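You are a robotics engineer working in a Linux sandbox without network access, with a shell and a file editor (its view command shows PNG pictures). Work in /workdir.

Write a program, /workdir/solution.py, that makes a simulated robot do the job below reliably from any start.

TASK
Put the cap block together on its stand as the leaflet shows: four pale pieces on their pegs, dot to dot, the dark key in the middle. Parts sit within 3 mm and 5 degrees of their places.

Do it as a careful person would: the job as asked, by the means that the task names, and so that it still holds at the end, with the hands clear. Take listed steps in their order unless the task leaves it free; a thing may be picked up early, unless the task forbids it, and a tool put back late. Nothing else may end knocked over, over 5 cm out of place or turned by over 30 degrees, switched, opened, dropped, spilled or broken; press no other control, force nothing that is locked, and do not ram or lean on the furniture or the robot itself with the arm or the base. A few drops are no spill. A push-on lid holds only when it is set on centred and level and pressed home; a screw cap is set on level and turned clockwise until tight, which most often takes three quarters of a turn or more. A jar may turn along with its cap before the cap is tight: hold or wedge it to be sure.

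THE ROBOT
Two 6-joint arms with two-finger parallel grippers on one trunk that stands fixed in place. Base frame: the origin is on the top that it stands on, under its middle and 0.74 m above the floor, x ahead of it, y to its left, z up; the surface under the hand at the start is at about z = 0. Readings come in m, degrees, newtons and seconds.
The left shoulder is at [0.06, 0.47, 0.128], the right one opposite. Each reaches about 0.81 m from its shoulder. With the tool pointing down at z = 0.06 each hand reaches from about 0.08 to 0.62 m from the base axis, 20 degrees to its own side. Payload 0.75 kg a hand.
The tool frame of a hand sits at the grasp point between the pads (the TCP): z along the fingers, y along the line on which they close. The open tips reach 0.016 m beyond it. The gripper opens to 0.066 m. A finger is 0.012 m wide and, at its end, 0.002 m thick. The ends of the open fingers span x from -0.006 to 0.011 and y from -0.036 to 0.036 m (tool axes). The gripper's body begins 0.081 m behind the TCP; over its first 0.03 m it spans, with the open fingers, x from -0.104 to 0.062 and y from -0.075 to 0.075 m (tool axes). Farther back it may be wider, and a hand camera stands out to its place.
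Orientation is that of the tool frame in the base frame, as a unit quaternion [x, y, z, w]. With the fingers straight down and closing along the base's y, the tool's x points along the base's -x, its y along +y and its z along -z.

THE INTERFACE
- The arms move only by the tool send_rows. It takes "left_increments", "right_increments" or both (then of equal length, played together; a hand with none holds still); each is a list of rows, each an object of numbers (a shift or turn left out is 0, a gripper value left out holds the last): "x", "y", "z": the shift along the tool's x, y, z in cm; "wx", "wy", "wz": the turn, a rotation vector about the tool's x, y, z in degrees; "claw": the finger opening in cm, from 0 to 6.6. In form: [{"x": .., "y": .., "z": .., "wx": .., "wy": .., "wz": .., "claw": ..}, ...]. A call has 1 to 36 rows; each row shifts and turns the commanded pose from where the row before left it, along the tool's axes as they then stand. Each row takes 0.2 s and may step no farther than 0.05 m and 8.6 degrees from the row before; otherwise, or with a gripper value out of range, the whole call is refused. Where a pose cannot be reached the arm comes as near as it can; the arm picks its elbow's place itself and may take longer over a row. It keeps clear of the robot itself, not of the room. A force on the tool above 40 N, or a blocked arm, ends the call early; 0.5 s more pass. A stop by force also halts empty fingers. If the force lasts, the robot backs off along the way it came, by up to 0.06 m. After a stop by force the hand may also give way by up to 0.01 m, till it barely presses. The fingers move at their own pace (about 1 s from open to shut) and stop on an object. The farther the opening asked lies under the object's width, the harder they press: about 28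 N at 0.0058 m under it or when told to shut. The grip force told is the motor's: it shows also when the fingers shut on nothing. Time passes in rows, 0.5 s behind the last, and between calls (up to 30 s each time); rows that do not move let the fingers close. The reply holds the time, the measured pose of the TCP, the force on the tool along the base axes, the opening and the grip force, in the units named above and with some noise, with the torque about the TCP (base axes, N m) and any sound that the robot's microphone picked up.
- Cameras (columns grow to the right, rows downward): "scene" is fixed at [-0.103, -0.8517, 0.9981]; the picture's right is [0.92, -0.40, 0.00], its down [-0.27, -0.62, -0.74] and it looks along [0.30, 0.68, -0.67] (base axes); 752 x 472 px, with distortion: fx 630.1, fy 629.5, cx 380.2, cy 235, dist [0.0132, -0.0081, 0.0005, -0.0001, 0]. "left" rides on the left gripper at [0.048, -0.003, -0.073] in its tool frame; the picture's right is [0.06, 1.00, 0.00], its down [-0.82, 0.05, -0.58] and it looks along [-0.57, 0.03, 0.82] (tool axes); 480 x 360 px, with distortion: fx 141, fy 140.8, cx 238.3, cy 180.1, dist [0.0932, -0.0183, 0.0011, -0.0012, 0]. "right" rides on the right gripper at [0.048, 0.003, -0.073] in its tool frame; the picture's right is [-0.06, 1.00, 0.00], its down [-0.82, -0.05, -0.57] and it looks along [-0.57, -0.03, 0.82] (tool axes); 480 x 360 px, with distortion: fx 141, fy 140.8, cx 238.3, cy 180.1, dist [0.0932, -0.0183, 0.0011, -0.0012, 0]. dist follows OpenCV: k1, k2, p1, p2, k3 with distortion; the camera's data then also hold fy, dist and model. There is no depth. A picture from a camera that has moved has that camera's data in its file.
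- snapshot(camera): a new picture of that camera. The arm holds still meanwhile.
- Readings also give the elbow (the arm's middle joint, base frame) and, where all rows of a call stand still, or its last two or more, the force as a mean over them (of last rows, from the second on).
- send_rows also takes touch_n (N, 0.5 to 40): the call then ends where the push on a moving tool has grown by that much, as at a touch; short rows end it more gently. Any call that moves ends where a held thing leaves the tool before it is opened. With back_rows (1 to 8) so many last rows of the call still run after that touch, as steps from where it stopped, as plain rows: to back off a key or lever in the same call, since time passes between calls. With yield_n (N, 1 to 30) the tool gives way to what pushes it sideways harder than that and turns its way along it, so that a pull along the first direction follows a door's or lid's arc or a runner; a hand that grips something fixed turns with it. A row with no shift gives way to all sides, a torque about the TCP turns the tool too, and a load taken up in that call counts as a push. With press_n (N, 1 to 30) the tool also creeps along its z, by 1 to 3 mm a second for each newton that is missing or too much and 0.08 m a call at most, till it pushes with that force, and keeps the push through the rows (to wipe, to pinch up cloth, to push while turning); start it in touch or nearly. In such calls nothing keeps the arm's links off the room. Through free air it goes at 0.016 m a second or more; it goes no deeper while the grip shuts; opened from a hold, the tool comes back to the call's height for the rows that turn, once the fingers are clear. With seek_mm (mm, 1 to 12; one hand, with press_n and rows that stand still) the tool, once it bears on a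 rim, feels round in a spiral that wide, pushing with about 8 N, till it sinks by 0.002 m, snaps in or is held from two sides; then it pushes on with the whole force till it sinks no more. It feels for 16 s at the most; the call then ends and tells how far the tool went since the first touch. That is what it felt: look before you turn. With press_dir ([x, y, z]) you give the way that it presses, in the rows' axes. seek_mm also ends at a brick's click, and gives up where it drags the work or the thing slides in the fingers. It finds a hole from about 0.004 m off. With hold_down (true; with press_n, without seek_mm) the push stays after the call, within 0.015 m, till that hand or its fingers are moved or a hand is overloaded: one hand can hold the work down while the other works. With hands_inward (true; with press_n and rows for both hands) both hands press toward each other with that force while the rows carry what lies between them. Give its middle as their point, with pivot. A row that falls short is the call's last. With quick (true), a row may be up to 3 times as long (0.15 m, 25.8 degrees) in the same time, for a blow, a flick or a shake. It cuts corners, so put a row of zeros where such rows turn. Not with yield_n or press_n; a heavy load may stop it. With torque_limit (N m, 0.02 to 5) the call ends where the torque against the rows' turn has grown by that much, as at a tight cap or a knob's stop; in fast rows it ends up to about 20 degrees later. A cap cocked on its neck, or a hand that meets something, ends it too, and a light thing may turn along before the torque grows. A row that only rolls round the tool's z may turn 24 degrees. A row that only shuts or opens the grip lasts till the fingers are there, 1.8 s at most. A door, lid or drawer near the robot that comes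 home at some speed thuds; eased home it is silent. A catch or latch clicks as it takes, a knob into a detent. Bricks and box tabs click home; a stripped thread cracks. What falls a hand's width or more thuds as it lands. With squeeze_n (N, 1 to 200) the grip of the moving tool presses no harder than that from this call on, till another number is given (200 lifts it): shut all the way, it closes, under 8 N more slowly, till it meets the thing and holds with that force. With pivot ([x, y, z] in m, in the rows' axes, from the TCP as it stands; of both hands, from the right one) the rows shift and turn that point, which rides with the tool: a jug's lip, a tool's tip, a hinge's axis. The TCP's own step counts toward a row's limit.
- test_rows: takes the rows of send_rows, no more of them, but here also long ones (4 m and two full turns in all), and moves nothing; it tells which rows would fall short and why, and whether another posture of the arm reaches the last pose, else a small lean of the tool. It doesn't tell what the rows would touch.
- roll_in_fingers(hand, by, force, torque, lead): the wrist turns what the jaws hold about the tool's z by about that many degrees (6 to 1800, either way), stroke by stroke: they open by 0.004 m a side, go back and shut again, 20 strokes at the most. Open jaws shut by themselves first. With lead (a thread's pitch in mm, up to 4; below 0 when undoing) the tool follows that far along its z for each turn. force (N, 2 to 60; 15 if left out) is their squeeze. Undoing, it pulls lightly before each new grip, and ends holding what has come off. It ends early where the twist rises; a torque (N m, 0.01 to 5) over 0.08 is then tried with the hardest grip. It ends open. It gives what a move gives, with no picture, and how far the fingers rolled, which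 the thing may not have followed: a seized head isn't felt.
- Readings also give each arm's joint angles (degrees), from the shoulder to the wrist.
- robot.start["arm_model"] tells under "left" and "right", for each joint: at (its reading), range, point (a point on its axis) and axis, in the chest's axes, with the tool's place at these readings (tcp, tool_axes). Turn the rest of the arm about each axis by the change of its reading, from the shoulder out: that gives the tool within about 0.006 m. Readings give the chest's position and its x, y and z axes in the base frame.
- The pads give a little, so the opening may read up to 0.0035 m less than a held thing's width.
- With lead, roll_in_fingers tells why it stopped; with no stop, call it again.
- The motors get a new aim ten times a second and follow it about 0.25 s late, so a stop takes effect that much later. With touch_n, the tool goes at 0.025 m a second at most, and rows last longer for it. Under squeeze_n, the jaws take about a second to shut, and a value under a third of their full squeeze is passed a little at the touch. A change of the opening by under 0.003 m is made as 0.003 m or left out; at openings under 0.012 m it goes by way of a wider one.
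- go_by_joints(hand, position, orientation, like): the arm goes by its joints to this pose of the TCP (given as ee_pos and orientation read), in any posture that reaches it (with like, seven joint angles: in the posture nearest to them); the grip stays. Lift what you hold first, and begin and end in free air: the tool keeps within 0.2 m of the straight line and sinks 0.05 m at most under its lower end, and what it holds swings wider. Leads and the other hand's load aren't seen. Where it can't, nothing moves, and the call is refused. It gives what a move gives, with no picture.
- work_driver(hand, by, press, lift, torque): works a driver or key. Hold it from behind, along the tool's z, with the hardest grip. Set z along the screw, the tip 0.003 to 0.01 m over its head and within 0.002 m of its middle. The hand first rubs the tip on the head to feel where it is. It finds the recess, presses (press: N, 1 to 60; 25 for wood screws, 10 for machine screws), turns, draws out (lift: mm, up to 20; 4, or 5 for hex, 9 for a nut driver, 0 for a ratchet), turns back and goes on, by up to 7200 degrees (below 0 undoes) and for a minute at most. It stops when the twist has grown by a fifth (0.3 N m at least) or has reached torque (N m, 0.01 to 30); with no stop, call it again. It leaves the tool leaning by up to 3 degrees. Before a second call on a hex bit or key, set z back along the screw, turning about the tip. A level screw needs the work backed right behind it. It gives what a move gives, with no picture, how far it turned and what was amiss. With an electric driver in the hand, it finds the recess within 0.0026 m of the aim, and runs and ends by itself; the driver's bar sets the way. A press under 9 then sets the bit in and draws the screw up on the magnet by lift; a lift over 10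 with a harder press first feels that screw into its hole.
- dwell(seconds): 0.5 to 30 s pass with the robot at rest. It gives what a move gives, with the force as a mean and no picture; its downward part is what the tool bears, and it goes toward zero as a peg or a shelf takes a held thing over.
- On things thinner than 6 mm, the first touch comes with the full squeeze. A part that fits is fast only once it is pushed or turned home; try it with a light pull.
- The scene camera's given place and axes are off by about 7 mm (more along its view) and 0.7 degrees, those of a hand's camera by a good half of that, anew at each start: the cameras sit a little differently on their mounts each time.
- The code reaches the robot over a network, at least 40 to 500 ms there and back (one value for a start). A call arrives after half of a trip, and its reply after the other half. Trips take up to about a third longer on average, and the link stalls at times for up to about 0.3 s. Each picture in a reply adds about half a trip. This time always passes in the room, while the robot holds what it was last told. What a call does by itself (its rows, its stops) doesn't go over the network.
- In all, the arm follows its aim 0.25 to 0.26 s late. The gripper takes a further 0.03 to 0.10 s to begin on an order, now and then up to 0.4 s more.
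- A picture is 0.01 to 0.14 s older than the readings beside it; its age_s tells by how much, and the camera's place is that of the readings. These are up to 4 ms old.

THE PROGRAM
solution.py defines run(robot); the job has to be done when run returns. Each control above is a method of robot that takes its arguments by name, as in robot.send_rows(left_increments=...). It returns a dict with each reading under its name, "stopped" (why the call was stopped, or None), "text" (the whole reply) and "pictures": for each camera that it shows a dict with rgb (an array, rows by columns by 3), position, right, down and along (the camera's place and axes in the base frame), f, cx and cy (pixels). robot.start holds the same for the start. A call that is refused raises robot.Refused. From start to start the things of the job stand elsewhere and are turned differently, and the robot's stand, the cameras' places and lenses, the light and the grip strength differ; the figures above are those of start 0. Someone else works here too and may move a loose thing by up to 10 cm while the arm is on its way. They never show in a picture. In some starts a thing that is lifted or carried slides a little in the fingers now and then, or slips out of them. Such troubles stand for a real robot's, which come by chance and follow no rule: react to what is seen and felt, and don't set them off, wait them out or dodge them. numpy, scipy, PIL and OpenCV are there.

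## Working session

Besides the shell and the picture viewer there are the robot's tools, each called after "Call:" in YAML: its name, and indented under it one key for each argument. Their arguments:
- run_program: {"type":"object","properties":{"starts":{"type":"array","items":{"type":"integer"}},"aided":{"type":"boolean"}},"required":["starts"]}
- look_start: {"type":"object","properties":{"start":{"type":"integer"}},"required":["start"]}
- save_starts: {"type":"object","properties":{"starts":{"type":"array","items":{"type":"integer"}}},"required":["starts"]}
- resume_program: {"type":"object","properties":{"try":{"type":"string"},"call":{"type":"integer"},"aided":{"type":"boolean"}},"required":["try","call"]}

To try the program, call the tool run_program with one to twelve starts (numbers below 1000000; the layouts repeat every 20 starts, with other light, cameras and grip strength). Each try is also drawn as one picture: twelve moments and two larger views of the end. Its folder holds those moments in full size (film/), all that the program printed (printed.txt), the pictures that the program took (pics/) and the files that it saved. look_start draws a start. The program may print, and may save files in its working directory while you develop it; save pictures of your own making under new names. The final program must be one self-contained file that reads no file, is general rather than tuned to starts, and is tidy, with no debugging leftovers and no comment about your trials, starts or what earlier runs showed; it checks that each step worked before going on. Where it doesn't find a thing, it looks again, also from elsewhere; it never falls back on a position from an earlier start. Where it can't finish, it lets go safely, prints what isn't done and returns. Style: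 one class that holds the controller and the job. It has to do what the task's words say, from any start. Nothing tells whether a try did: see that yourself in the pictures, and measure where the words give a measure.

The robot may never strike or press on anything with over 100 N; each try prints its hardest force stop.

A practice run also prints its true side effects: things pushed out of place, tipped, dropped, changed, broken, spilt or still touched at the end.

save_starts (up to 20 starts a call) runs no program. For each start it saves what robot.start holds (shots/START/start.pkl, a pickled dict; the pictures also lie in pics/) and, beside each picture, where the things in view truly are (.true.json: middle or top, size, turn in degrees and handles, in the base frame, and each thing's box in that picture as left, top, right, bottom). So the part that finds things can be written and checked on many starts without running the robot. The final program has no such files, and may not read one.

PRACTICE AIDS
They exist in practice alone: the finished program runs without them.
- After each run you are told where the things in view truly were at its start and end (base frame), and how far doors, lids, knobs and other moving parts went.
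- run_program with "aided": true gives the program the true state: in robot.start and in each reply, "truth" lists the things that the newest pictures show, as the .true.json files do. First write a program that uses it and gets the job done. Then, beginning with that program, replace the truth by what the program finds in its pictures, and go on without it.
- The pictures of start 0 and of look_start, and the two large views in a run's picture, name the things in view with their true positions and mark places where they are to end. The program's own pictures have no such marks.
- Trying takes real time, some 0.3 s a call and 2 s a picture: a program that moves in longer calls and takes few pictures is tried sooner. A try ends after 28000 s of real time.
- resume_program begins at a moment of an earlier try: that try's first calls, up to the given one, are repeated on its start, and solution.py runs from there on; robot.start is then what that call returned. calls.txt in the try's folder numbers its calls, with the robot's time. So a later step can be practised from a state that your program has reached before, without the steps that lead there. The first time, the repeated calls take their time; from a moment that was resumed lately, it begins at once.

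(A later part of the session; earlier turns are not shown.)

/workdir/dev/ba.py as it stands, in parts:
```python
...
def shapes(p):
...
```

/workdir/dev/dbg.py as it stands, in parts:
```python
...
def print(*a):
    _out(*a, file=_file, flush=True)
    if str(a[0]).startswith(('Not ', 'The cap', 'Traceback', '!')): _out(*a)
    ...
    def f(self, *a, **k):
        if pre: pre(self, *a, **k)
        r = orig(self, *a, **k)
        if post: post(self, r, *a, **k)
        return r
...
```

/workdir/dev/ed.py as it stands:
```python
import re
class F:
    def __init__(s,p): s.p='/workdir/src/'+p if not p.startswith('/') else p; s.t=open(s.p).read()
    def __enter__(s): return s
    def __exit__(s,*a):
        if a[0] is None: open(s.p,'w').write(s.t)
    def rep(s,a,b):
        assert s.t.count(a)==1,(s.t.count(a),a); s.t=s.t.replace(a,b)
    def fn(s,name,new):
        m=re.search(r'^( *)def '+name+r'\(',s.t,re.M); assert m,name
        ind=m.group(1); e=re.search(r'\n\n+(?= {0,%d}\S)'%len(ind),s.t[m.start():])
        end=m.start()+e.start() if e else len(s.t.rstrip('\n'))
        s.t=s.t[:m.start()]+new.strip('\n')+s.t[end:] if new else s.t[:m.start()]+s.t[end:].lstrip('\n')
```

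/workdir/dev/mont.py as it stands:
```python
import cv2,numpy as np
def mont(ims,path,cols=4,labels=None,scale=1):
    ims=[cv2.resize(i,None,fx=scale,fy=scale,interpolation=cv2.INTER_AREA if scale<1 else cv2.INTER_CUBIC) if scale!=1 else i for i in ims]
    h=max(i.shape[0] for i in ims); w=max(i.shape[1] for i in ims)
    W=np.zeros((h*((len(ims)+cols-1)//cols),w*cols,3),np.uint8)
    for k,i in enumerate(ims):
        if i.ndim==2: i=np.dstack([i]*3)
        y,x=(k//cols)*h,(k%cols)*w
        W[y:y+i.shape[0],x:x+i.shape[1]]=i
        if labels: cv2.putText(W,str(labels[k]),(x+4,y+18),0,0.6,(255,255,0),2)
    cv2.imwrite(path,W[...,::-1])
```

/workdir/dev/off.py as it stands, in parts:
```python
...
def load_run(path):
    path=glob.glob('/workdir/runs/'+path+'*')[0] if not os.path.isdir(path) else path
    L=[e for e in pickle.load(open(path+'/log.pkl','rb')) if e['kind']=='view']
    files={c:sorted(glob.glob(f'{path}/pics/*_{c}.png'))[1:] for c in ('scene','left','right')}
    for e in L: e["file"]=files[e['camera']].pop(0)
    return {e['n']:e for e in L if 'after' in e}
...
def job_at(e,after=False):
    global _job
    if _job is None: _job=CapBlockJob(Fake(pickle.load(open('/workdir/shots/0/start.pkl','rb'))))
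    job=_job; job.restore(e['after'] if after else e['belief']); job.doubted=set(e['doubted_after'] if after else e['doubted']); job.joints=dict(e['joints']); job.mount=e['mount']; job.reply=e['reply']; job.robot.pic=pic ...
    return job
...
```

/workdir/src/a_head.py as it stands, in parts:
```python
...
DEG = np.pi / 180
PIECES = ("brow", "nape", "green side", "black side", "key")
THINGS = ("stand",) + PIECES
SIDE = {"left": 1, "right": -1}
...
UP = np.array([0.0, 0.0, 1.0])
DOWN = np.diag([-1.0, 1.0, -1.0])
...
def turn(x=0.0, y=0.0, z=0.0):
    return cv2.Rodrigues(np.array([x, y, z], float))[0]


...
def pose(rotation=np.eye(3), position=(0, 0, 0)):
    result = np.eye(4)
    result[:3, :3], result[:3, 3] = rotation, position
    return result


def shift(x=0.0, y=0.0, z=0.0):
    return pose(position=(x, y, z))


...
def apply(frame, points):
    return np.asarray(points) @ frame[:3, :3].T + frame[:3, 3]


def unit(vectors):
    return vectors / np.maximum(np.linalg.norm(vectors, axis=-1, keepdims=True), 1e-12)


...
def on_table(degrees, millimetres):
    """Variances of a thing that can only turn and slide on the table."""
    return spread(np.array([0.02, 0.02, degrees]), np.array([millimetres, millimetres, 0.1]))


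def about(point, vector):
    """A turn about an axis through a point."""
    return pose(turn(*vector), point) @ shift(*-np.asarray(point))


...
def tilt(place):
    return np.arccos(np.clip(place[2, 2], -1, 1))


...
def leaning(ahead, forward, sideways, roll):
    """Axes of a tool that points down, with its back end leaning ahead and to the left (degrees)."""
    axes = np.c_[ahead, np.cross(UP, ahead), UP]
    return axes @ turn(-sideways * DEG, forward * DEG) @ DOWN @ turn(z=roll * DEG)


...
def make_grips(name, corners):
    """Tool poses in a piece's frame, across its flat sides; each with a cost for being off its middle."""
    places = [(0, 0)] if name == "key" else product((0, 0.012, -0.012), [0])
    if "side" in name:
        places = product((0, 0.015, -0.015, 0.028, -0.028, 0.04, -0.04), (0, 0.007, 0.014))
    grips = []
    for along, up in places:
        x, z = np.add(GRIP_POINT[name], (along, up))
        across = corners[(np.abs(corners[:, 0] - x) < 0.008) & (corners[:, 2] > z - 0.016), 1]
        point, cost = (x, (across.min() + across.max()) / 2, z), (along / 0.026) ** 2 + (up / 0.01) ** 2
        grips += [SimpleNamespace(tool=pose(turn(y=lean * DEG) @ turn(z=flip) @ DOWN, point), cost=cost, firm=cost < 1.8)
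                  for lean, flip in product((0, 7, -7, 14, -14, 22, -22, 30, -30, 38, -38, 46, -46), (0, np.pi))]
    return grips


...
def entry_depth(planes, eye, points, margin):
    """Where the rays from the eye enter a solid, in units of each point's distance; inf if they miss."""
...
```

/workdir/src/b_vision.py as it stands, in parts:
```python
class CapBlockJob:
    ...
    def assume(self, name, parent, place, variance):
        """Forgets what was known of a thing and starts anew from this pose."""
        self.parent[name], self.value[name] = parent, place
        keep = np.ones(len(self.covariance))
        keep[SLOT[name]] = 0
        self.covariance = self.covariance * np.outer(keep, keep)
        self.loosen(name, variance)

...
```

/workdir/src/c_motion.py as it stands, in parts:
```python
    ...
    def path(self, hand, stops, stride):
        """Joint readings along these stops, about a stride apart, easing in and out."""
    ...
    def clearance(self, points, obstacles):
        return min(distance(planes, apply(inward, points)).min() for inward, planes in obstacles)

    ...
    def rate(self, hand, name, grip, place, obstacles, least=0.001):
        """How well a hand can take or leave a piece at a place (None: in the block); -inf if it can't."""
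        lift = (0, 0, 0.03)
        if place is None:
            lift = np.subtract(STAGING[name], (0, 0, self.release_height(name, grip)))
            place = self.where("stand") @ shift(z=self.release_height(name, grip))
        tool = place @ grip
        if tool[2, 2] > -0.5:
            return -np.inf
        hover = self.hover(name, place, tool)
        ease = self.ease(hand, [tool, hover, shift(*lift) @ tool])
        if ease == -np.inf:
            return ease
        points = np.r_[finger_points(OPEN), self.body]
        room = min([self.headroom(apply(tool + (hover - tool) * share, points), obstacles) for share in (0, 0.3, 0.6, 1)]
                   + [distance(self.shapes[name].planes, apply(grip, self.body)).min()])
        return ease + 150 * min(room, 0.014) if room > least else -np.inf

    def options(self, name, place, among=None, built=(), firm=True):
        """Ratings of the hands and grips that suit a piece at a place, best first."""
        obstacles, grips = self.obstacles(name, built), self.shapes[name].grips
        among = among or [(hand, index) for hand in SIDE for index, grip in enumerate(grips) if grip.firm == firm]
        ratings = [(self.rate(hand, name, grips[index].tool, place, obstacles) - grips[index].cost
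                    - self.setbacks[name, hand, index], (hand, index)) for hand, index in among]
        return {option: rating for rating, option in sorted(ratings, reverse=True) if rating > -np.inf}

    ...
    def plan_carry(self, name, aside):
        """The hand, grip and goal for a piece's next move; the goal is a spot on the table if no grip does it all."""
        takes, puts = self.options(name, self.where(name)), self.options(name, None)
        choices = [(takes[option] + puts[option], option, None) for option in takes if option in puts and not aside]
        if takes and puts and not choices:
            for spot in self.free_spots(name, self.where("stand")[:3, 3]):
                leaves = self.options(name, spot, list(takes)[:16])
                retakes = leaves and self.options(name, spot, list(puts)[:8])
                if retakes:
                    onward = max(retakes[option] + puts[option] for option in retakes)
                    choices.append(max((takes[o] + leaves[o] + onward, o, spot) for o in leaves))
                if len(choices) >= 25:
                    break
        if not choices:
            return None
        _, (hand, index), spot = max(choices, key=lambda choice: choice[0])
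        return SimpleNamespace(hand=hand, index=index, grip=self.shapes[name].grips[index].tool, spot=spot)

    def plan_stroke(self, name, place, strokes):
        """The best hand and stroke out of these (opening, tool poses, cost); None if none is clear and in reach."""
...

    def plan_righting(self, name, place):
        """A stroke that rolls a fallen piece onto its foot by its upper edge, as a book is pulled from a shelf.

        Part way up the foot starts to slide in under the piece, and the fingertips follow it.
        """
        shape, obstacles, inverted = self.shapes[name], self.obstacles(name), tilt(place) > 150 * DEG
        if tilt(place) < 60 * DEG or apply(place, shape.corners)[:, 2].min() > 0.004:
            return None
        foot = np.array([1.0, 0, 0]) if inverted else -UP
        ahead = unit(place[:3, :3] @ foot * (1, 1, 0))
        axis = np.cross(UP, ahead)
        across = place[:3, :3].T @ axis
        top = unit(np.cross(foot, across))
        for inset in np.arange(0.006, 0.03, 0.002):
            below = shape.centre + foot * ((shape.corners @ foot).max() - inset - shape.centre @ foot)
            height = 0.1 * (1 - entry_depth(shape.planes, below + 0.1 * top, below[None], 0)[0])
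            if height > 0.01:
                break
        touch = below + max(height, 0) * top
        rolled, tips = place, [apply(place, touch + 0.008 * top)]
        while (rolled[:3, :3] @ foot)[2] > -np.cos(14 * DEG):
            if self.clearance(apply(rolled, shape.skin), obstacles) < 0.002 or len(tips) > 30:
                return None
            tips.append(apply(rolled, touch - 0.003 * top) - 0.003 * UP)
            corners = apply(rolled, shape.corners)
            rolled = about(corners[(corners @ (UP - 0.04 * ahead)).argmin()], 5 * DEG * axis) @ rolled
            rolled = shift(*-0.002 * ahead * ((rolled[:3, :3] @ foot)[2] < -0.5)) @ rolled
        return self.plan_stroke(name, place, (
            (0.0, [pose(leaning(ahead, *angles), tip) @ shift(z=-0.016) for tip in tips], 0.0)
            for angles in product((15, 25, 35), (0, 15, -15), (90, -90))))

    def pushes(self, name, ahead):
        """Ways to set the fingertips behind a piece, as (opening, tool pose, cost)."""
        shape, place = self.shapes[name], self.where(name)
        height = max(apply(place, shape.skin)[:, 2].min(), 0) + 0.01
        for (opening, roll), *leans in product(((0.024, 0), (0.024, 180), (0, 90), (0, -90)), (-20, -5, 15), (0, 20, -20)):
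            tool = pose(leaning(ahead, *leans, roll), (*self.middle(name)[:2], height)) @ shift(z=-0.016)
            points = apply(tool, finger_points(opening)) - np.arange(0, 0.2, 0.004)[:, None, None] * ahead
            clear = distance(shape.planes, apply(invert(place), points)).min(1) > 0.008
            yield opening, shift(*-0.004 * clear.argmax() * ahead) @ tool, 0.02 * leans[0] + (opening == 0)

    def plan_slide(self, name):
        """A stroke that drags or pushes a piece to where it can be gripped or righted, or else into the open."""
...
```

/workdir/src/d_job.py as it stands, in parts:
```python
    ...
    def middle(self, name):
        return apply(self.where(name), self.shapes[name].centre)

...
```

```bash
cd /workdir/dev; cat t23.py; cat off.py; cat sab.py
```

```text
# Monte Carlo of falls: is there a chain of pushes to a righting stroke?
from off import *
rng=np.random.default_rng(int(sys.argv[1])); N=int(sys.argv[2]); res=Counter()
runs=sorted(glob.glob('/workdir/runs/013_*')+glob.glob('/workdir/runs/012_*'))
for it in range(N):
    run=runs[rng.integers(len(runs))]; R=load_run(run); ns=[n for n in sorted(R) if n>30 and not R[n]['doubted_after'] and all(k in R[n]['after'][0] for k in THINGS) and any(R[n]['after'][1][p] in SIDE for p in PIECES)]
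    if not ns: continue
    n=ns[rng.integers(len(ns))]; job=job_at(R[n],True); nm=[p for p in PIECES if job.parent[p] in SIDE][0]; sh=job.shapes[nm]; c=job.middle(nm)
    for k in range(1000):
        si=rng.integers(len(sh.fallen)); P=shift(*(c[:2]+rng.normal(0,0.04+k*0.001,2)))@pose(turn(z=rng.uniform(0,7)))@sh.fallen[si]
        if job.clearance(apply(P,sh.skin),job.obstacles(nm))>0: break
    t=time.time(); out=''; room=job.clearance(apply(P,sh.skin),job.obstacles(nm)); P0=P
    for k in range(4):
        job.assume(nm,None,P,on_table(1,1))
        if job.options(nm,P): out+='G'; break
        if job.plan_righting(nm,P): out+='R'; break
        p=job.plan_slide(nm)
        if not p: out+='-'; break
        d=(P@p.tools[-1]-P@p.tools[0])[:3,3]; P=shift(*d)@P; out+='p' if p.opening else 's'
    res[out]+=1
    if len(out)>2 or out[-1] not in 'GR': print(os.path.basename(run),n,nm,si,apply(P0,sh.centre),'room',round(room,3),out,round(time.time()-t),flush=True)
print(res)
import sys,time,pickle,json,os
src=''.join(open('/workdir/src/'+f).read() for f in sorted(os.listdir('/workdir/src')) if f.endswith('.py') and f[0] in 'abcd')
exec(compile(src,'sol','exec'))
from mont import mont
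np.set_printoptions(precision=4,suppress=True,linewidth=200)
def truth_poses(things,shapes):
    out={};k=0
    for t in things:
        nm=t['name'].split()[0]
        if nm=='cap': continue
        if nm=='side': nm=['green side','black side'][k]; k+=1
        if nm=='block': nm='key'
        c=shapes[nm].centre*[1,1,0]
        out[nm]=pose(turn(z=(t['yaw']+90)*DEG),t['centre'][:2]+[0])@shift(*-c)
    return out
def err(job,nm,W):
    P=job.where(nm); c=job.shapes[nm].centre
    y=turn_vector(invert(W)@P)[2]/DEG
    if nm=='key': y=(y+90)%180-90
    return np.r_[(apply(P,c)-apply(W,c))*1000,y].round(1)
def overlay(job,view,scale=1):
    im=cv2.resize(view.rgb.astype(np.uint8),None,fx=scale,fy=scale,interpolation=cv2.INTER_CUBIC)
    I=invert(job.where(view.camera+' camera'))
    for nm in job.known():
        for V in [job.shapes[nm].corners]+[m.corners for m,_,_ in job.visible_dots(view,nm)]:
            l=outline(view,apply(I@job.where(nm),V))
            if l: cv2.polylines(im,[np.int32(((l.pixels+0.5)*scale-0.5)*16)],True,(255,0,255) if nm not in job.doubted else (0,255,255),1,cv2.LINE_AA,4)
    cs,_=cv2.findContours(np.uint8(view.covered>0),cv2.RETR_LIST,cv2.CHAIN_APPROX_SIMPLE)
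    cv2.polylines(im,[c*scale for c in cs],True,(0,120,0),1)
    return im
class Fake:
    def __init__(s,start): s.start=start; s.pic=None
    def snapshot(s,camera): return {'pictures':{camera:s.pic}}
def see(job,cam,pic,r=None):
    job.robot.pic=pic
    if r is not None: job.reply=r
    out=job.observe(cam)
    return out,job.take_view(cam)
import glob
def load_run(path):
    path=glob.glob('/workdir/runs/'+path+'*')[0] if not os.path.isdir(path) else path
    L=[e for e in pickle.load(open(path+'/log.pkl','rb')) if e['kind']=='view']
    files={c:sorted(glob.glob(f'{path}/pics/*_{c}.png'))[1:] for c in ('scene','left','right')}
    for e in L: e["file"]=files[e['camera']].pop(0)
    return {e['n']:e for e in L if 'after' in e}
def picture(e):
    p=json.load(open(e['file'][:-3]+'json')); p['rgb']=cv2.imread(e['file'])[...,::-1].copy(); return p
_job=None
def job_at(e,after=False):
    global _job
    if _job is None: _job=CapBlockJob(Fake(pickle.load(open('/workdir/shots/0/start.pkl','rb'))))
    job=_job; job.restore(e['after'] if after else e['belief']); job.doubted=set(e['doubted_after'] if after else e['doubted']); job.joints=dict(e['joints']); job.mount=e['mount']; job.reply=e['reply']; job.robot.pic=picture(e); job.leaflet=e.get('leaflet')
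    return job
def marks(job,view,scale=1,mask=None):
    base=view.rgb if mask is None else view.rgb*0.6+view.masks[mask][...,None]*[0,0,100]
    im=cv2.resize(np.clip(base,0,255).astype(np.uint8),None,fx=scale,fy=scale,interpolation=cv2.INTER_CUBIC)
    C=job.where(view.camera+' camera'); I=invert(C)
    for nm in job.known():
        sh=job.shapes[nm]; l=outline(view,apply(I@job.where(nm),job.traced(nm) if hasattr(job,'traced') else sh.corners))
        if not l: continue
        use=l.inside&job.in_sight(view,nm,apply(C,l.points),l.pixels,True)
        t,f=find_edges(view,view.masks[sh.paint],l.pixels,l.outward,3,nm!='stand')
        for p,u,a,b in zip(l.pixels,use,t,f):
            cv2.circle(im,tuple(np.int32(((p+.5)*scale-.5)*16)),16,(90,90,200) if not u else (255,0,0) if not b else (0,255,0) if abs(a)<1 else (255,255,0),-1,cv2.LINE_AA,4)
    return im

# ---- practice only: drop pieces on purpose to exercise the recovery ----
_send = CapBlockJob.send
def _sab(self, hand, rows, **options):
    if not hasattr(self, '_rng'):
        self._rng = np.random.default_rng(int(abs(self.robot.start['pictures']['scene']['position'][0]) * 1e6) + 7); self._drops = 0
    rng, name = self._rng, self.held(hand)
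    moving = len(rows) > 9 and not options and self.opening(hand) > 0.03
    if name and moving and self._drops < MAXDROPS and rng.random() < PDROP.get(name, 0.2) and self.where(name)[2, 3] > 0.02:
        self._drops += 1
        k = int(rng.integers(1, len(rows) - 2))
        if rng.random() < PTIP:
            _send(self, hand, rows[:k]); self.command_joints(hand, self.joints[hand])
            if self.room(name, shift(z=0.02) @ self.where(name)) > 0.03:
                a = rng.uniform(0, 2 * np.pi); v = np.array([np.cos(a), np.sin(a), 0]) * 33 * DEG
                for s in (1, -1):
                    tool = shift(z=0.02) @ about(self.middle(name), s * v) @ self.where(hand)
                    if reachable(self.solve(hand, tool)):
                        self._drops += 100; self.slide_to(hand, tool); self._drops -= 100; break
            _send(self, hand, [dict(claw=6.6), {}, {}])
        else:
            rows = [dict(r) for r in rows[:k + 2]]; rows[k]['claw'] = 6.6
            _send(self, hand, rows)
        print('! DROP', name, self.middle(name) * 1000, self.where(name)[2, :3])
        self.reply = dict(self.reply); self.command_joints(hand, self.joints[hand])
        return False
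    return _send(self, hand, rows, **options)
CapBlockJob.send = _sab
def _truth(self, r, name):
    t = self.robot.snapshot(camera='scene').get('truth', []); self._n += 1; _LOG.append(dict(kind='view', n=self._n, camera='scene'))
    print('  FOUND', name, self.middle(name) * 1000, self.where(name)[2, :3], 'TRUTH', [(x['name'][:5], np.array(x['centre']) * 1000) for x in t if name.split()[-1] in x['name']])
_wrap('find', _truth)
MAXDROPS, PDROP, PTIP = 3, {'key': 0.5, 'brow': 0.25, 'nape': 0.25}, 0.6
```

```bash
cd /workdir/src; PYTHONPATH=../dev python3 - <<'E'
from ed import F
with F('c_motion.py') as f:
    f.fn('plan_righting', '''    def plan_righting(self, name, place):
        """A stroke that rolls a piece from its side onto its foot by the upper edge, as a book is pulled from a shelf.

        Part way up, the foot starts to slide in under the piece, and the fingertips follow it.
        """
        shape, obstacles = self.shapes[name], self.obstacles(name)
        if abs(place[2, 1]) < 0.9 or apply(place, shape.corners)[:, 2].min() > 0.004:
            return None
        ahead, top = unit(place[:3, 2] * (-1, -1, 0)), np.array([0, np.sign(place[2, 1]), 0])
        inner = np.r_[shape.centre[:2], 0.006]
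        touch = inner + 0.1 * top * (1 - entry_depth(shape.planes, inner + 0.1 * top, inner[None], 0)[0])
        rolled, tips = place, [apply(place, touch + 0.008 * top)]
        while tilt(rolled) > 17 * DEG:
            if self.clearance(apply(rolled, shape.skin), obstacles) < 0.002 or len(tips) > 30:
                return None
            tips.append(apply(rolled, touch - 0.003 * top) - 0.003 * UP)
            corners = apply(rolled, shape.corners)
            rolled = about(corners[(corners @ (UP - 0.04 * ahead)).argmin()], 5 * DEG * np.cross(UP, ahead)) @ rolled
            rolled = shift(*-0.002 * ahead * (tilt(rolled) < 62 * DEG)) @ rolled
        return self.plan_stroke(name, place, (
            (0.0, [pose(leaning(ahead, *angles), tip) @ shift(z=-0.016) for tip in tips], 0.0)
            for angles in product((15, 25, 35), (0, 15, -15), (90, -90))))
''')
    f.rep('''        """Ways to set the fingertips behind a piece, as (opening, tool pose, cost)."""''',
          '''        """Ways to set the fingertips behind a piece, as (opening, tool pose, cost); high up if it stands on its head."""''')
    f.rep("[:, 2].min(), 0) + 0.01\n", "[:, 2].min(), 0) + (0.07 if tilt(place) > 150 * DEG else 0.01)\n")
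    f.rep("if tool[2, 2] > -0.5:", "if tool[2, 2] > -0.3:")
    f.rep('''        among = among or [(hand, index) for hand in SIDE for index, grip in enumerate(grips) if grip.firm == firm]
''','''        fallen = place is not None and tilt(place) > 45 * DEG
        among = among or [(hand, index) for hand, (index, grip) in product(SIDE, enumerate(grips))
                          if grip.firm == firm and (fallen or not grip.steep)]
''')
    f.rep("list(takes)[:16]", "list(takes)[:24]")
with F('a_head.py') as f:
    f.rep('''        grips += [SimpleNamespace(tool=pose(turn(y=lean * DEG) @ turn(z=flip) @ DOWN, point), cost=cost, firm=cost < 1.8)
                  for lean, flip in product((0, 7, -7, 14, -14, 22, -22, 30, -30, 38, -38, 46, -46), (0, np.pi))]
''','''        grips += [SimpleNamespace(tool=pose(turn(y=lean * DEG) @ turn(z=flip) @ DOWN, point),
                                  cost=cost, firm=cost < 1.8, steep=abs(lean) > 50)
                  for lean, flip in product(np.linspace(-69, 69, 19), (0, np.pi))]
''')
E
cd ../dev; export OMP_NUM_THREADS=1; cat > t24.py <<'E'
# Monte Carlo of falls with flat sides vertical: is there a plan to stand it up?
from off import *
rng=np.random.default_rng(int(sys.argv[1])); N=int(sys.argv[2]); res=Counter()
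runs=sorted(glob.glob('/workdir/runs/013_*')+glob.glob('/workdir/runs/012_*'))
it=0
while it<N:
    run=runs[rng.integers(len(runs))]; R=load_run(run); ns=[n for n in sorted(R) if n>30 and not R[n]['doubted_after'] and all(k in R[n]['after'][0] for k in THINGS) and any(R[n]['after'][1][p] in SIDE for p in ('key','brow','nape'))]
    if not ns: continue
    it+=1
    n=ns[rng.integers(len(ns))]; job=job_at(R[n],True); nm=[p for p in PIECES if job.parent[p] in SIDE][0]; sh=job.shapes[nm]; c=job.middle(nm)
    for k in range(1000):
        si=1 if nm=='key' else rng.integers(2,4); P=shift(*(c[:2]+rng.normal(0,0.04+k*0.001,2)))@pose(turn(z=rng.uniform(0,7)))@sh.fallen[si]
        if job.clearance(apply(P,sh.skin),job.obstacles(nm))>0: break
    t=time.time(); out=''; room=job.clearance(apply(P,sh.skin),job.obstacles(nm)); P0=P
    for k in range(4):
        job.assume(nm,None,P,on_table(1,1))
        p=job.plan_carry(nm,False)
        if p: out+='G' if p.spot is None else 'V'; info=(round(np.arccos(-p.grip[2,2])/DEG), round(np.arccos(-(P@p.grip)[2,2])/DEG)); break
        info=len(job.options(nm,P))
        if job.plan_righting(nm,P): out+='R'; break
        p=job.plan_slide(nm)
        if not p: out+='-'; break
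        d=(P@p.tools[-1]-P@p.tools[0])[:3,3]; P=shift(*d)@P; out+='p' if p.opening else 's'
    res[out]+=1
    print(os.path.basename(run),n,nm,si,apply(P0,sh.centre),'room',round(room,3),out,info,round(time.time()-t),flush=True)
print(res)
E
(timeout 500 python3 t24.py 1 20 > /tmp/a.txt &  timeout 500 python3 t24.py 2 20 > /tmp/b.txt; wait); cat /tmp/a.txt /tmp/b.txt
```

```text
012_start51 101 nape 2 [ 0.382  -0.1484  0.0342] room 0.022 V (69, 27) 2
012_start51 78 brow 3 [0.1245 0.0868 0.036 ] room 0.032 sppp 2 28
012_start37 85 nape 2 [ 0.2099 -0.372   0.0342] room 0.042 V (54, 42) 3
013_start67 73 brow 3 [0.1247 0.0905 0.036 ] room 0.001 p- 0 14
013_start70 104 nape 2 [0.4877 0.0682 0.0342] room 0.0 pspV (46, 50) 14
012_start38 233 key 1 [0.0805 0.132  0.0221] room 0.073 G (38, 46) 0
013_start72 67 nape 3 [0.1396 0.2136 0.0295] room 0.081 V (69, 49) 2
013_start71 212 key 1 [0.3324 0.1204 0.0221] room 0.018 G (46, 38) 0
012_start51 63 brow 3 [0.2425 0.1153 0.036 ] room 0.026 ppV (69, 43) 6
013_start63 233 key 1 [0.1618 0.0335 0.0221] room 0.031 V (69, 15) 1
013_start65 200 key 1 [0.1727 0.1248 0.0221] room 0.083 V (38, 46) 2
013_start69 248 key 1 [0.3638 0.1237 0.0221] room 0.009 sV (69, 15) 7
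013_start63 79 nape 2 [ 0.2504 -0.1123  0.0342] room 0.011 pV (69, 27) 3
013_start61 56 brow 3 [0.2231 0.0964 0.036 ] room 0.005 sV (69, 43) 6
013_start71 210 key 1 [ 0.2521 -0.1904  0.0221] room 0.036 pV (69, 15) 3
013_start70 82 brow 2 [0.1397 0.0149 0.0348] room 0.012 sV (61, 34) 6
013_start66 352 key 1 [ 0.2276 -0.1931  0.0221] room 0.021 V (38, 46) 2
013_start71 61 brow 3 [0.1253 0.0399 0.036 ] room 0.006 - 0 6
012_start39 66 nape 3 [ 0.1836 -0.3639  0.0295] room 0.038 V (69, 49) 3
012_start39 39 brow 2 [0.1197 0.1755 0.0348] room 0.063 pV (61, 34) 4
Counter({'V': 7, 'sV': 3, 'pV': 3, 'G': 2, 'sppp': 1, 'p-': 1, 'pspV': 1, 'ppV': 1, '-': 1})
013_start69 47 brow 3 [ 0.1999 -0.0795  0.036 ] room 0.006 sV (69, 43) 4
013_start72 70 nape 3 [0.4347 0.0367 0.0295] room 0.003 - 0 1
013_start72 67 nape 2 [ 0.2131 -0.1085  0.0342] room 0.01 pV (69, 27) 3
012_start44 325 key 1 [0.2335 0.1443 0.0221] room 0.001 G (23, 61) 0
013_start71 84 nape 3 [ 0.235  -0.354   0.0295] room 0.052 V (69, 49) 1
012_start42 112 brow 3 [-0.0646  0.149   0.036 ] room 0.043 ppps 0 22
012_start40 202 key 1 [ 0.4784 -0.008   0.0221] room 0.018 V (23, 61) 1
012_start35 202 key 1 [ 0.1789 -0.0229  0.0221] room 0.009 sV (69, 15) 7
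012_start51 103 nape 2 [ 0.4426 -0.1737  0.0342] room 0.034 V (54, 42) 3
012_start38 55 brow 2 [0.0063 0.1717 0.0348] room 0.073 V (54, 42) 3
012_start36 124 nape 2 [ 0.263  -0.2752  0.0342] room 0.004 V (46, 50) 2
013_start71 94 nape 2 [ 0.3624 -0.1429  0.0342] room 0.017 pV (69, 27) 4
012_start51 292 key 1 [ 0.1253 -0.0958  0.0221] room 0.02 pV (69, 15) 6
012_start34 76 nape 2 [0.4689 0.0166 0.0342] room 0.007 sV (46, 50) 3
013_start70 107 nape 3 [0.3866 0.1508 0.0295] room 0.013 sV (69, 49) 11
013_start71 212 key 1 [0.2993 0.0884 0.0221] room 0.004 sG (38, 46) 2
013_start62 96 nape 2 [ 0.0079 -0.1811  0.0342] room 0.076 V (61, 34) 6
012_start38 81 nape 2 [ 0.3333 -0.3184  0.0342] room 0.023 V (54, 42) 4
012_start40 71 nape 2 [ 0.2004 -0.199   0.0342] room 0.138 V (61, 34) 2
012_start37 188 key 1 [0.4059 0.353  0.0221] room 0.14 V (38, 46) 2
Counter({'V': 9, 'sV': 4, 'pV': 3, '-': 1, 'G': 1, 'ppps': 1, 'sG': 1})
```

```bash
cd /workdir/src; PYTHONPATH=../dev python3 - <<'E'
from ed import F
with F('c_motion.py') as f:
    f.rep('''        """A stroke that rolls a piece from its side onto its foot by the upper edge, as a book is pulled from a shelf.

        Part way up, the foot starts to slide in under the piece, and the fingertips follow it.
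        """''','''        """A stroke that rolls a lying piece onto its foot by the upper edge, as a book is pulled from a shelf.

        Part way up, the foot starts to slide in under the piece, and the fingertips follow it.
        On the key's sloping faces they would slip.
        """''')
    f.rep("if abs(place[2, 1]) < 0.9 or apply", "if not 87 * DEG < tilt(place) < 130 * DEG or apply")
    f.rep("np.array([0, np.sign(place[2, 1]), 0])", "unit(place[2, :3] * (1, 1, 0))")
E
cd ../dev; export OMP_NUM_THREADS=1;
(timeout 500 python3 t24.py 1 20 > /tmp/a.txt &  timeout 500 python3 t23.py 2 40 > /tmp/b.txt; wait); cat /tmp/a.txt /tmp/b.txt; cd ..; ./build.sh; cat dev/topple.py >> solution.py
```

```text
012_start51 101 nape 2 [ 0.382  -0.1484  0.0342] room 0.022 V (69, 27) 2
012_start51 78 brow 3 [0.1245 0.0868 0.036 ] room 0.032 R 0 0
012_start37 85 nape 2 [ 0.2099 -0.372   0.0342] room 0.042 V (54, 42) 3
013_start67 73 brow 3 [0.1247 0.0905 0.036 ] room 0.001 pR 0 4
013_start70 104 nape 2 [0.4877 0.0682 0.0342] room 0.0 pR 0 3
012_start38 233 key 1 [0.0805 0.132  0.0221] room 0.073 G (38, 46) 0
013_start72 67 nape 3 [0.1396 0.2136 0.0295] room 0.081 V (69, 49) 2
013_start71 212 key 1 [0.3324 0.1204 0.0221] room 0.018 G (46, 38) 0
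012_start51 63 brow 3 [0.2425 0.1153 0.036 ] room 0.026 R 0 1
013_start63 233 key 1 [0.1618 0.0335 0.0221] room 0.031 V (69, 15) 1
013_start65 200 key 1 [0.1727 0.1248 0.0221] room 0.083 V (38, 46) 2
013_start69 248 key 1 [0.3638 0.1237 0.0221] room 0.009 sV (69, 15) 8
013_start63 79 nape 2 [ 0.2504 -0.1123  0.0342] room 0.011 R 0 0
013_start61 56 brow 3 [0.2231 0.0964 0.036 ] room 0.005 R 0 0
013_start71 210 key 1 [ 0.2521 -0.1904  0.0221] room 0.036 pV (69, 15) 4
013_start70 82 brow 2 [0.1397 0.0149 0.0348] room 0.012 R 0 0
013_start66 352 key 1 [ 0.2276 -0.1931  0.0221] room 0.021 V (38, 46) 2
013_start71 61 brow 3 [0.1253 0.0399 0.036 ] room 0.006 - 0 8
012_start39 66 nape 3 [ 0.1836 -0.3639  0.0295] room 0.038 V (69, 49) 4
012_start39 39 brow 2 [0.1197 0.1755 0.0348] room 0.063 R 2 2
Counter({'V': 7, 'R': 6, 'pR': 2, 'G': 2, 'sV': 1, 'pV': 1, '-': 1})
013_start71 212 key 2 [0.2954 0.1088 0.0436] room 0.013 pppp 72
012_start42 220 black side 1 [ 0.1806 -0.0731  0.0238] room 0.007 ppR 9
013_start64 187 black side 1 [ 0.3327 -0.1779  0.0238] room 0.026 spR 11
013_start62 241 key 2 [0.3365 0.1028 0.0436] room 0.022 pppp 50
Counter({'R': 25, 'pR': 5, 'sR': 2, 'pppp': 2, 'G': 1, 'ppR': 1, 'sG': 1, 'spR': 1})
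1586 solution.py
```

Call:
run_program:
  starts: [112,113,115,119]
  aided: true

```text
start 112: the program ran to its end; ended at 483 s after 161 calls; force stops 0; side effects: none; picture: runs/021_start112/film.png
truly, at the start (base frame, m): brow piece middle [0.229, 0.214, 0.044], turned -43.0 degrees; nape piece middle [0.328, -0.289, 0.043], turned -54.0 degrees; side piece middle [0.274, -0.17, 0.043], turned -82.0 degrees; side piece middle [0.372, 0.13, 0.043], turned 151.0 degrees; block key middle [0.367, -0.074, 0.044], turned -22.0 degrees; cap block leaflet middle [0.559, -0.111, 0.133], turned -88.0 degrees
truly, at the end (base frame, m): brow piece middle [0.262, 0.245, 0.044], turned -49.0 degrees; nape piece middle [0.308, -0.304, 0.043], turned -53.0 degrees; side piece middle [0.274, -0.17, 0.043], turned -82.0 degrees; side piece middle [0.372, 0.13, 0.043], turned 151.0 degrees; block key middle [0.096, 0.116, 0.044], turned -180.0 degrees
! TOPPLED brow [1 0 0] [267. 246.  43.] [-0.  0.  1.]
! TOPPLED key [0 1 0] [ 346. -102.   44.] [-0.  0.  1.]
! TOPPLED nape [-1  0  0] [ 311. -303.   43.] [-0.  0.  1.]
! TOPPLED key [1 0 0] [364. -57.  22.] [-0.99 -0.01  0.12]
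!     slide True [390. -45.  22.] [-0.99 -0.02  0.11]
!     grip True [389. -44.  22.] [-1.  -0.   0.1]
!     grip True [390. -44.  22.] [-1.  -0.   0.1]
!     grip True [100. 116.  44.] [-0.  0.  1.]
cpu 86

start 113: the program ran to its end; ended at 708 s after 250 calls; force stops 0; side effects: none; picture: runs/021_start113/film.png
truly, at the start (base frame, m): brow piece middle [0.244, 0.213, 0.044], turned -109.0 degrees; nape piece middle [0.307, -0.224, 0.043], turned -38.0 degrees; side piece middle [0.294, -0.053, 0.043], turned -74.0 degrees; side piece middle [0.485, 0.33, 0.043], turned 105.0 degrees; block key middle [0.385, 0.219, 0.044], turned 7.0 degrees; cap block leaflet middle [0.63, -0.014, 0.133], turned -100.0 degrees
truly, at the end (base frame, m): brow piece middle [0.269, 0.25, 0.044], turned -95.0 degrees; nape piece middle [0.327, -0.241, 0.043], turned -38.0 degrees; side piece middle [0.299, -0.072, 0.043], turned -71.0 degrees; side piece middle [0.485, 0.33, 0.043], turned 105.0 degrees; block key middle [0.409, 0.223, 0.044], turned 15.0 degrees; cap block leaflet middle [0.63, -0.014, 0.133], turned -100.0 degrees
! TOPPLED nape [ 0 -1  0] [ 350. -259.   25.] [-0.01  1.    0.  ]
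!     right True [ 324. -237.   43.] [-0.  0.  1.]
! TOPPLED key [ 0 -1  0] [435. 231.  25.] [ 0. -1. -0.]
!     right True [393. 225.  44.] [-0.  0.  1.]
! TOPPLED brow [0 1 0] [267. 295.  25.] [-0.01 -1.   -0.01]
!     right True [264. 254.  44.] [-0. -0.  1.]
! TOPPLED key [ 0 -1  0] [444. 236.  24.] [ 0.   -1.   -0.01]
!     right True [405. 228.  44.] [-0.  0.  1.]
! TOPPLED green side [ 0 -1  0] [ 309. -110.   25.] [-0.  1. -0.]
!     right True [295. -66.  43.] [-0.  0.  1.]
cpu 128

start 115: the program ran to its end; ended at 751 s after 275 calls; force stops 0; side effects: none; picture: runs/021_start115/film.png
truly, at the start (base frame, m): brow piece middle [0.274, 0.037, 0.044], turned -51.0 degrees; nape piece middle [0.201, -0.363, 0.043], turned -36.0 degrees; side piece middle [0.264, -0.227, 0.043], turned 106.0 degrees; side piece middle [0.503, 0.314, 0.043], turned -119.0 degrees; block key middle [0.45, 0.094, 0.044], turned -25.0 degrees; cap block leaflet middle [0.671, -0.084, 0.133], turned -95.0 degrees
truly, at the end (base frame, m): brow piece middle [0.312, 0.072, 0.044], turned -53.0 degrees; nape piece middle [0.184, -0.35, 0.043], turned -34.0 degrees; side piece middle [0.347, -0.343, 0.043], turned 104.0 degrees; side piece middle [0.466, 0.246, 0.043], turned -118.0 degrees; block key middle [0.177, 0.037, 0.044], turned 180.0 degrees
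! TOPPLED brow [1 0 0] [317.  75.  43.] [-0. -0.  1.]
! TOPPLED green side [0 1 0] [ 349. -340.   43.] [0. 0. 1.]
! TOPPLED black side [ 0 -1  0] [473. 247.  43.] [-0.  0.  1.]
! TOPPLED key [0 1 0] [409. 117.  24.] [ 0.02 -1.   -0.01]
!     slide True [415. 143.  23.] [ 0.03 -1.   -0.  ]
!     right True [413. 136.  24.] [-0.02 -1.   -0.  ]
!     right True [413. 129.  24.] [-0.04 -1.   -0.  ]
!     right True [450. 128.  44.] [0. 0. 1.]
! TOPPLED nape [0 1 0] [ 156. -327.   25.] [-0.   -1.    0.01]
!     right True [ 157. -327.   25.] [-0.   -1.    0.01]
!     right True [ 187. -345.   43.] [-0.  0.  1.]
! TOPPLED key [-1  0  0] [450.  83.  21.] [-0.99  0.01  0.11]
!     grip True [182.  41.  44.] [-0.  0.  1.]
cpu 115

start 119: the program ran to its end; ended at 733 s after 295 calls; force stops 0; side effects: none; picture: runs/021_start119/film.png
truly, at the start (base frame, m): brow piece middle [0.11, 0.222, 0.044], turned -36.0 degrees; nape piece middle [0.284, -0.29, 0.043], turned -47.0 degrees; side piece middle [0.248, -0.167, 0.043], turned -89.0 degrees; side piece middle [0.348, 0.394, 0.043], turned -171.0 degrees; block key middle [0.336, 0.109, 0.044], turned -176.0 degrees; cap block leaflet middle [0.565, 0.01, 0.133], turned -90.0 degrees
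truly, at the end (base frame, m): brow piece middle [0.067, 0.161, 0.044], turned -36.0 degrees; nape piece middle [0.303, -0.306, 0.043], turned -46.0 degrees; side piece middle [0.248, -0.167, 0.043], turned -89.0 degrees; side piece middle [0.27, 0.381, 0.043], turned -171.0 degrees; block key middle [0.224, 0.2, 0.044], turned -144.0 degrees; cap block leaflet middle [0.565, 0.01, 0.133], turned -90.0 degrees
! TOPPLED nape [ 0 -1  0] [ 316. -328.   25.] [-0.01  1.    0.01]
!     right True [ 295. -300.   43.] [-0.  0.  1.]
! TOPPLED black side [ 0 -1  0] [261. 386.  43.] [-0.  0.  1.]
! TOPPLED brow [-1  0  0] [ 59. 165.  43.] [0. 0. 1.]
! TOPPLED key [-1  0  0] [324. 174.  22.] [-0.99 -0.02  0.15]
!     grip True [324. 174.  22.] [-0.99 -0.02  0.14]
!     grip True [351.  91.  24.] [-0.02 -1.    0.01]
!     slide True [352. 120.  24.] [-0.01 -1.   -0.01]
!     right True [346. 163.  44.] [ 0. -0.  1.]
! TOPPLED key [1 0 0] [299. 155.  22.] [-0.99  0.01  0.1 ]
!     slide True [299. 154.  22.] [-1.   0.   0.1]
!     slide True [323. 160.  22.] [-0.99  0.01  0.11]
!     slide True [344. 157.  22.] [-0.99  0.01  0.1 ]
!     grip True [288. 174.  22.] [-1.    0.01  0.1 ]
!     slide True [311. 177.  22.] [-1.    0.01  0.1 ]
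!     grip True [218. 202.  44.] [-0. -0.  1.]
cpu 104
```

```bash
cd /workdir; sed -n '/slide True \[390/,$p' runs/021_start112/dbg.txt | grep -v 'refit\|keyev' | cut -c1-200 | head -70
```

```text
!     slide True [390. -45.  22.] [-0.99 -0.02  0.11]
PLAN key ASIDE [389.81 -44.57  21.91] ('left', 'toolz', array([ 0.88,  0.  , -0.48]), 'toolx', array([ 0.48, -0.  ,  0.88]), 'at', array([ 0.,  0., 80.]), (array([0.1 , 0.12, 0.  ]), array([ -0.,  -0.
  route 21 top 0.300 cpu 0.2
  #110 t330 drive r   at [ 276.36 -468.36  302.02] miss [-3.64  1.64  2.02] [ 0.44 -0.91  0.59] F[1. 0. 1.]  
  route 28 top 0.300 cpu 0.7
  #111 t337 drive l   at [406.21  19.89  88.51] miss [ 0.83  1.3  -7.12] [1.01 0.26 0.03] F[ 1. -1.  2.]  
 #112 see left {'st': '52/52', 'na': '19/21', 'gr': '39/41', 'bl': '15/21', 'ke': '40/54'} ['bl', 'gr', 'na', 'st'] ('DOUBT', {'key'}) 
  #113 t344 drive l   at [403.5   17.89  88.  ] miss [-1.87 -0.7  -7.63] [ 0.15  0.58 -0.47] F[ 5. -5. -0.]  
PICK key False
FIND key
  route 28 top 0.312 cpu 0.3
  #114 t352 drive l   at [276.64 470.56 303.74] miss [-3.36  0.56  3.74] [-0.02 -1.29  0.11] F[ 3. -0.  2.]  
  route 25 top 0.319 cpu 0.3
  #115 t358 drive r   at [388.44 -45.29 243.57] miss [ 1.45  3.04 -5.64] [-0.02  0.29 -0.18] F[2. 3. 2.]  
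  found key [389.17 -44.18  23.1 ] [-55.    70.18  59.75] up [-0.99 -0.02  0.1 ] None free
 #116 see right {'st': '98/100', 'br': '12/12', 'bl': '27/32'} ['bl', 'ke', 'st']  
  route 2 top 0.223 cpu 0.0
  #117 t364 drive r   at [386.72 -45.52 195.98] miss [-1.72 -0.41 -6.65] [-0.94  0.87  0.4 ] F[6. 8. 3.]  
 #118 see right {'st': '100/102', 'bl': '21/26', 'ke': '65/68'} ['bl', 'ke', 'st']  
  route 10 top 0.186 cpu 0.1
  #119 t369 drive r   at [ 426.81 -142.72  135.09] miss [ 0.59 -1.66  3.08] [-0.01 -0.35 -0.61] F[ 0. -1.  1.]  
 #120 see right {'st': '23/24', 'gr': '19/19', 'bl': '66/79', 'ke': '63/67'} ['bl', 'gr', 'ke', 'st']  
!     grip True [389. -44.  22.] [-1.  -0.   0.1]
PLAN key ASIDE [389.34 -44.26  21.64] ('left', 'toolz', array([ 0.93,  0.  , -0.36]), 'toolx', array([ 0.36, -0.  ,  0.93]), 'at', array([ 0.,  0., 80.]), (array([0.14, 0.16, 0.  ]), array([  0.,   0.
  route 21 top 0.300 cpu 0.2
  #121 t376 drive r   at [ 277.1  -470.41  303.32] miss [-2.9  -0.41  3.32] [ 0.04 -0.92  0.42] F[ 1. -0.  0.]  
  route 29 top 0.303 cpu 0.6
  #122 t384 drive l   at [403.7   10.57  85.73] miss [ 0.28  1.15 -9.75] [0.9  0.83 0.12] F[-6.  5. -0.]  
 #123 see left {'st': '55/57', 'na': '25/25', 'gr': '41/43', 'bl': '13/19', 'ke': '51/59'} ['bl', 'gr', 'ke', 'na', 'st']  
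  #124 t386 drive l   at [401.92   3.36  79.33] miss [-0.38 -0.97  1.35] [-0.13 -0.2  -0.06] F[ 0. -0.  2.]  
 #125 see left {'st': '54/63', 'na': '24/24', 'gr': '42/43', 'bl': '13/18', 'ke': '52/63'} ['bl', 'gr', 'ke', 'na', 'st']  
  #126 t388 drive l   at [401.85  -0.88  53.77] miss [1.09 0.97 0.51] [-0.08 -0.35  0.11] F[0. 0. 2.]  
 #127 see left {'st': '19/19', 'na': '24/24', 'gr': '52/57', 'bl': '14/21', 'ke': '42/47'} ['bl', 'gr', 'ke', 'na', 'st']  
  #128 t391 drive l   at [399.19  -9.54  25.19] miss [ 0.24 -0.48  0.17] [-0.08  0.02 -0.03] F[ 1. -0.  2.]  
 #129 see left {'na': '22/23', 'gr': '39/43', 'bl': '12/23', 'ke': '47/66'} ['gr', 'na']  
  #130 t394 drive l   at [402.53   9.    89.68] miss [-0.89 -0.42 -5.8 ] [ 0.54  0.53 -0.1 ] F[ 1. -1. -1.]  
PICK key False
FIND key
  route 29 top 0.316 cpu 0.3
  #131 t402 drive l   at [275.29 469.21 303.96] miss [-4.71 -0.79  3.96] [-0.04 -1.35 -0.13] F[ 3. -0.  2.]  
  route 25 top 0.320 cpu 0.3
  #132 t409 drive r   at [387.39 -44.23 242.7 ] miss [ 0.61  3.39 -6.52] [-0.26  0.4  -0.13] F[-4. -7. -4.]  
  found key [389.37 -44.02  22.8 ] [-54.5   70.01  60.1 ] up [-0.99 -0.01  0.11] None free
 #133 see right {'st': '98/100', 'br': '10/10', 'bl': '29/34'} ['bl', 'ke', 'st']  
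  route 2 top 0.223 cpu 0.0
  #134 t414 drive r   at [387.42 -45.24 195.08] miss [-1.23 -0.28 -7.24] [-0.84  0.78  0.08] F[6. 8. 2.]  
 #135 see right {'st': '100/102', 'bl': '22/27', 'ke': '69/69'} ['bl', 'ke', 'st']  
  route 10 top 0.186 cpu 0.1
  #136 t419 drive r   at [ 426.04 -142.46  131.7 ] miss [-0.4  -1.55 -0.01] [-0.05 -0.45 -0.15] F[-2. -0.  0.]  
 #137 see right {'st': '21/23', 'gr': '17/17', 'bl': '66/80', 'ke': '67/73'} ['bl', 'gr', 'ke', 'st']  
!     grip True [390. -44.  22.] [-1.  -0.   0.1]
PLAN key ASIDE [389.59 -44.49  21.74] ('left', 'toolz', array([ 0.88,  0.  , -0.48]), 'toolx', array([ 0.48, -0.  ,  0.88]), 'at', array([ 0.,  0., 80.]), (array([0.1 , 0.12, 0.  ]), array([ -0.,  -0.
  route 21 top 0.301 cpu 0.2
  #138 t427 drive r   at [ 276.87 -469.34  304.73] miss [-3.13  0.66  4.73] [-0.05 -1.21  0.1 ] F[ 3. -1.  1.]  
  route 28 top 0.302 cpu 0.7
  #139 t435 drive l   at [406.76  19.8   89.3 ] miss [ 0.32  0.85 -5.61] [ 0.22  0.38 -0.13] F[ 0. -1.  2.]  
 #140 see left {'st': '54/55', 'na': '20/21', 'gr': '37/39', 'bl': '17/23', 'ke': '45/55'} ['bl', 'gr', 'ke', 'na', 'st']  
  #141 t437 drive l   at [403.46  13.18  74.25] miss [-1.12  1.66 -3.28] [ 0.19  0.3  -0.26] F[-0.  0.  2.]  
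  #142 t438 drive l   at [405.63  11.    78.68] miss [ 1.05 -0.52  1.15] [ 0.19 -0.2   0.29] F[-4.  4. -1.]  
  found key [389.72 -43.53  21.23] [-55.01  71.13  60.19] up [-1.   -0.    0.09] None free
 #143 see left {'st': '49/51', 'na': '20/21', 'gr': '35/39', 'bl': '18/24', 'ke': '44/60'} ['bl', 'gr', 'ke', 'na', 'st']  
  #144 t446 drive l   at [402.49   2.21  53.38] miss [ 0.63 -0.74  0.64] [0.08 0.16 0.14] F[1. 0. 1.]  
 #145 see left {'st': '14/14', 'na': '20/21', 'gr': '29/32', 'bl': '16/21', 'ke': '36/39'} ['bl', 'gr', 'ke', 'na']  
  #146 t449 drive l   at [398.47  -8.69  24.57] miss [-0.47 -0.03 -0.4 ] [-0.12  0.03  0.04] F[ 0. -0.  2.]  
 #147 see left {'na': '16/17', 'gr': '30/35', 'bl': '7/25', 'ke': '51/55'} ['gr', 'ke', 'na']  
  #148 fingers left 0 0.0482 30.6
 #149 see left {'na': '17/17', 'gr': '14/14', 'bl': '2/27', 'ke': '30/36'} ['ke', 'na']  grip [ 2.44 -0.38 80.13] [ 0.1   0.39 -0.28] w0.0482 
  #150 t453 drive l T at [393.49 -18.34  26.58] miss [ 0.23  0.48 -2.22] [ 0.18  0.06 -0.08] F[-4.  6. -1.]  
  #151 t455 drive l   at [392.98 -16.25  43.88] miss [-0.28  2.58 -8.91] [0.84 0.35 0.1 ] F[ 1. -1. -4.]  
 #152 see left {'st': '7/8', 'na': '21/21', 'gr': '10/10', 'bl': '14/16', 'ke': '38/48'} ['bl', 'ke', 'na']  grip [ 2.19 -0.38 79.94] [-0.16  0.17 -0.15] w0.0482 
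```

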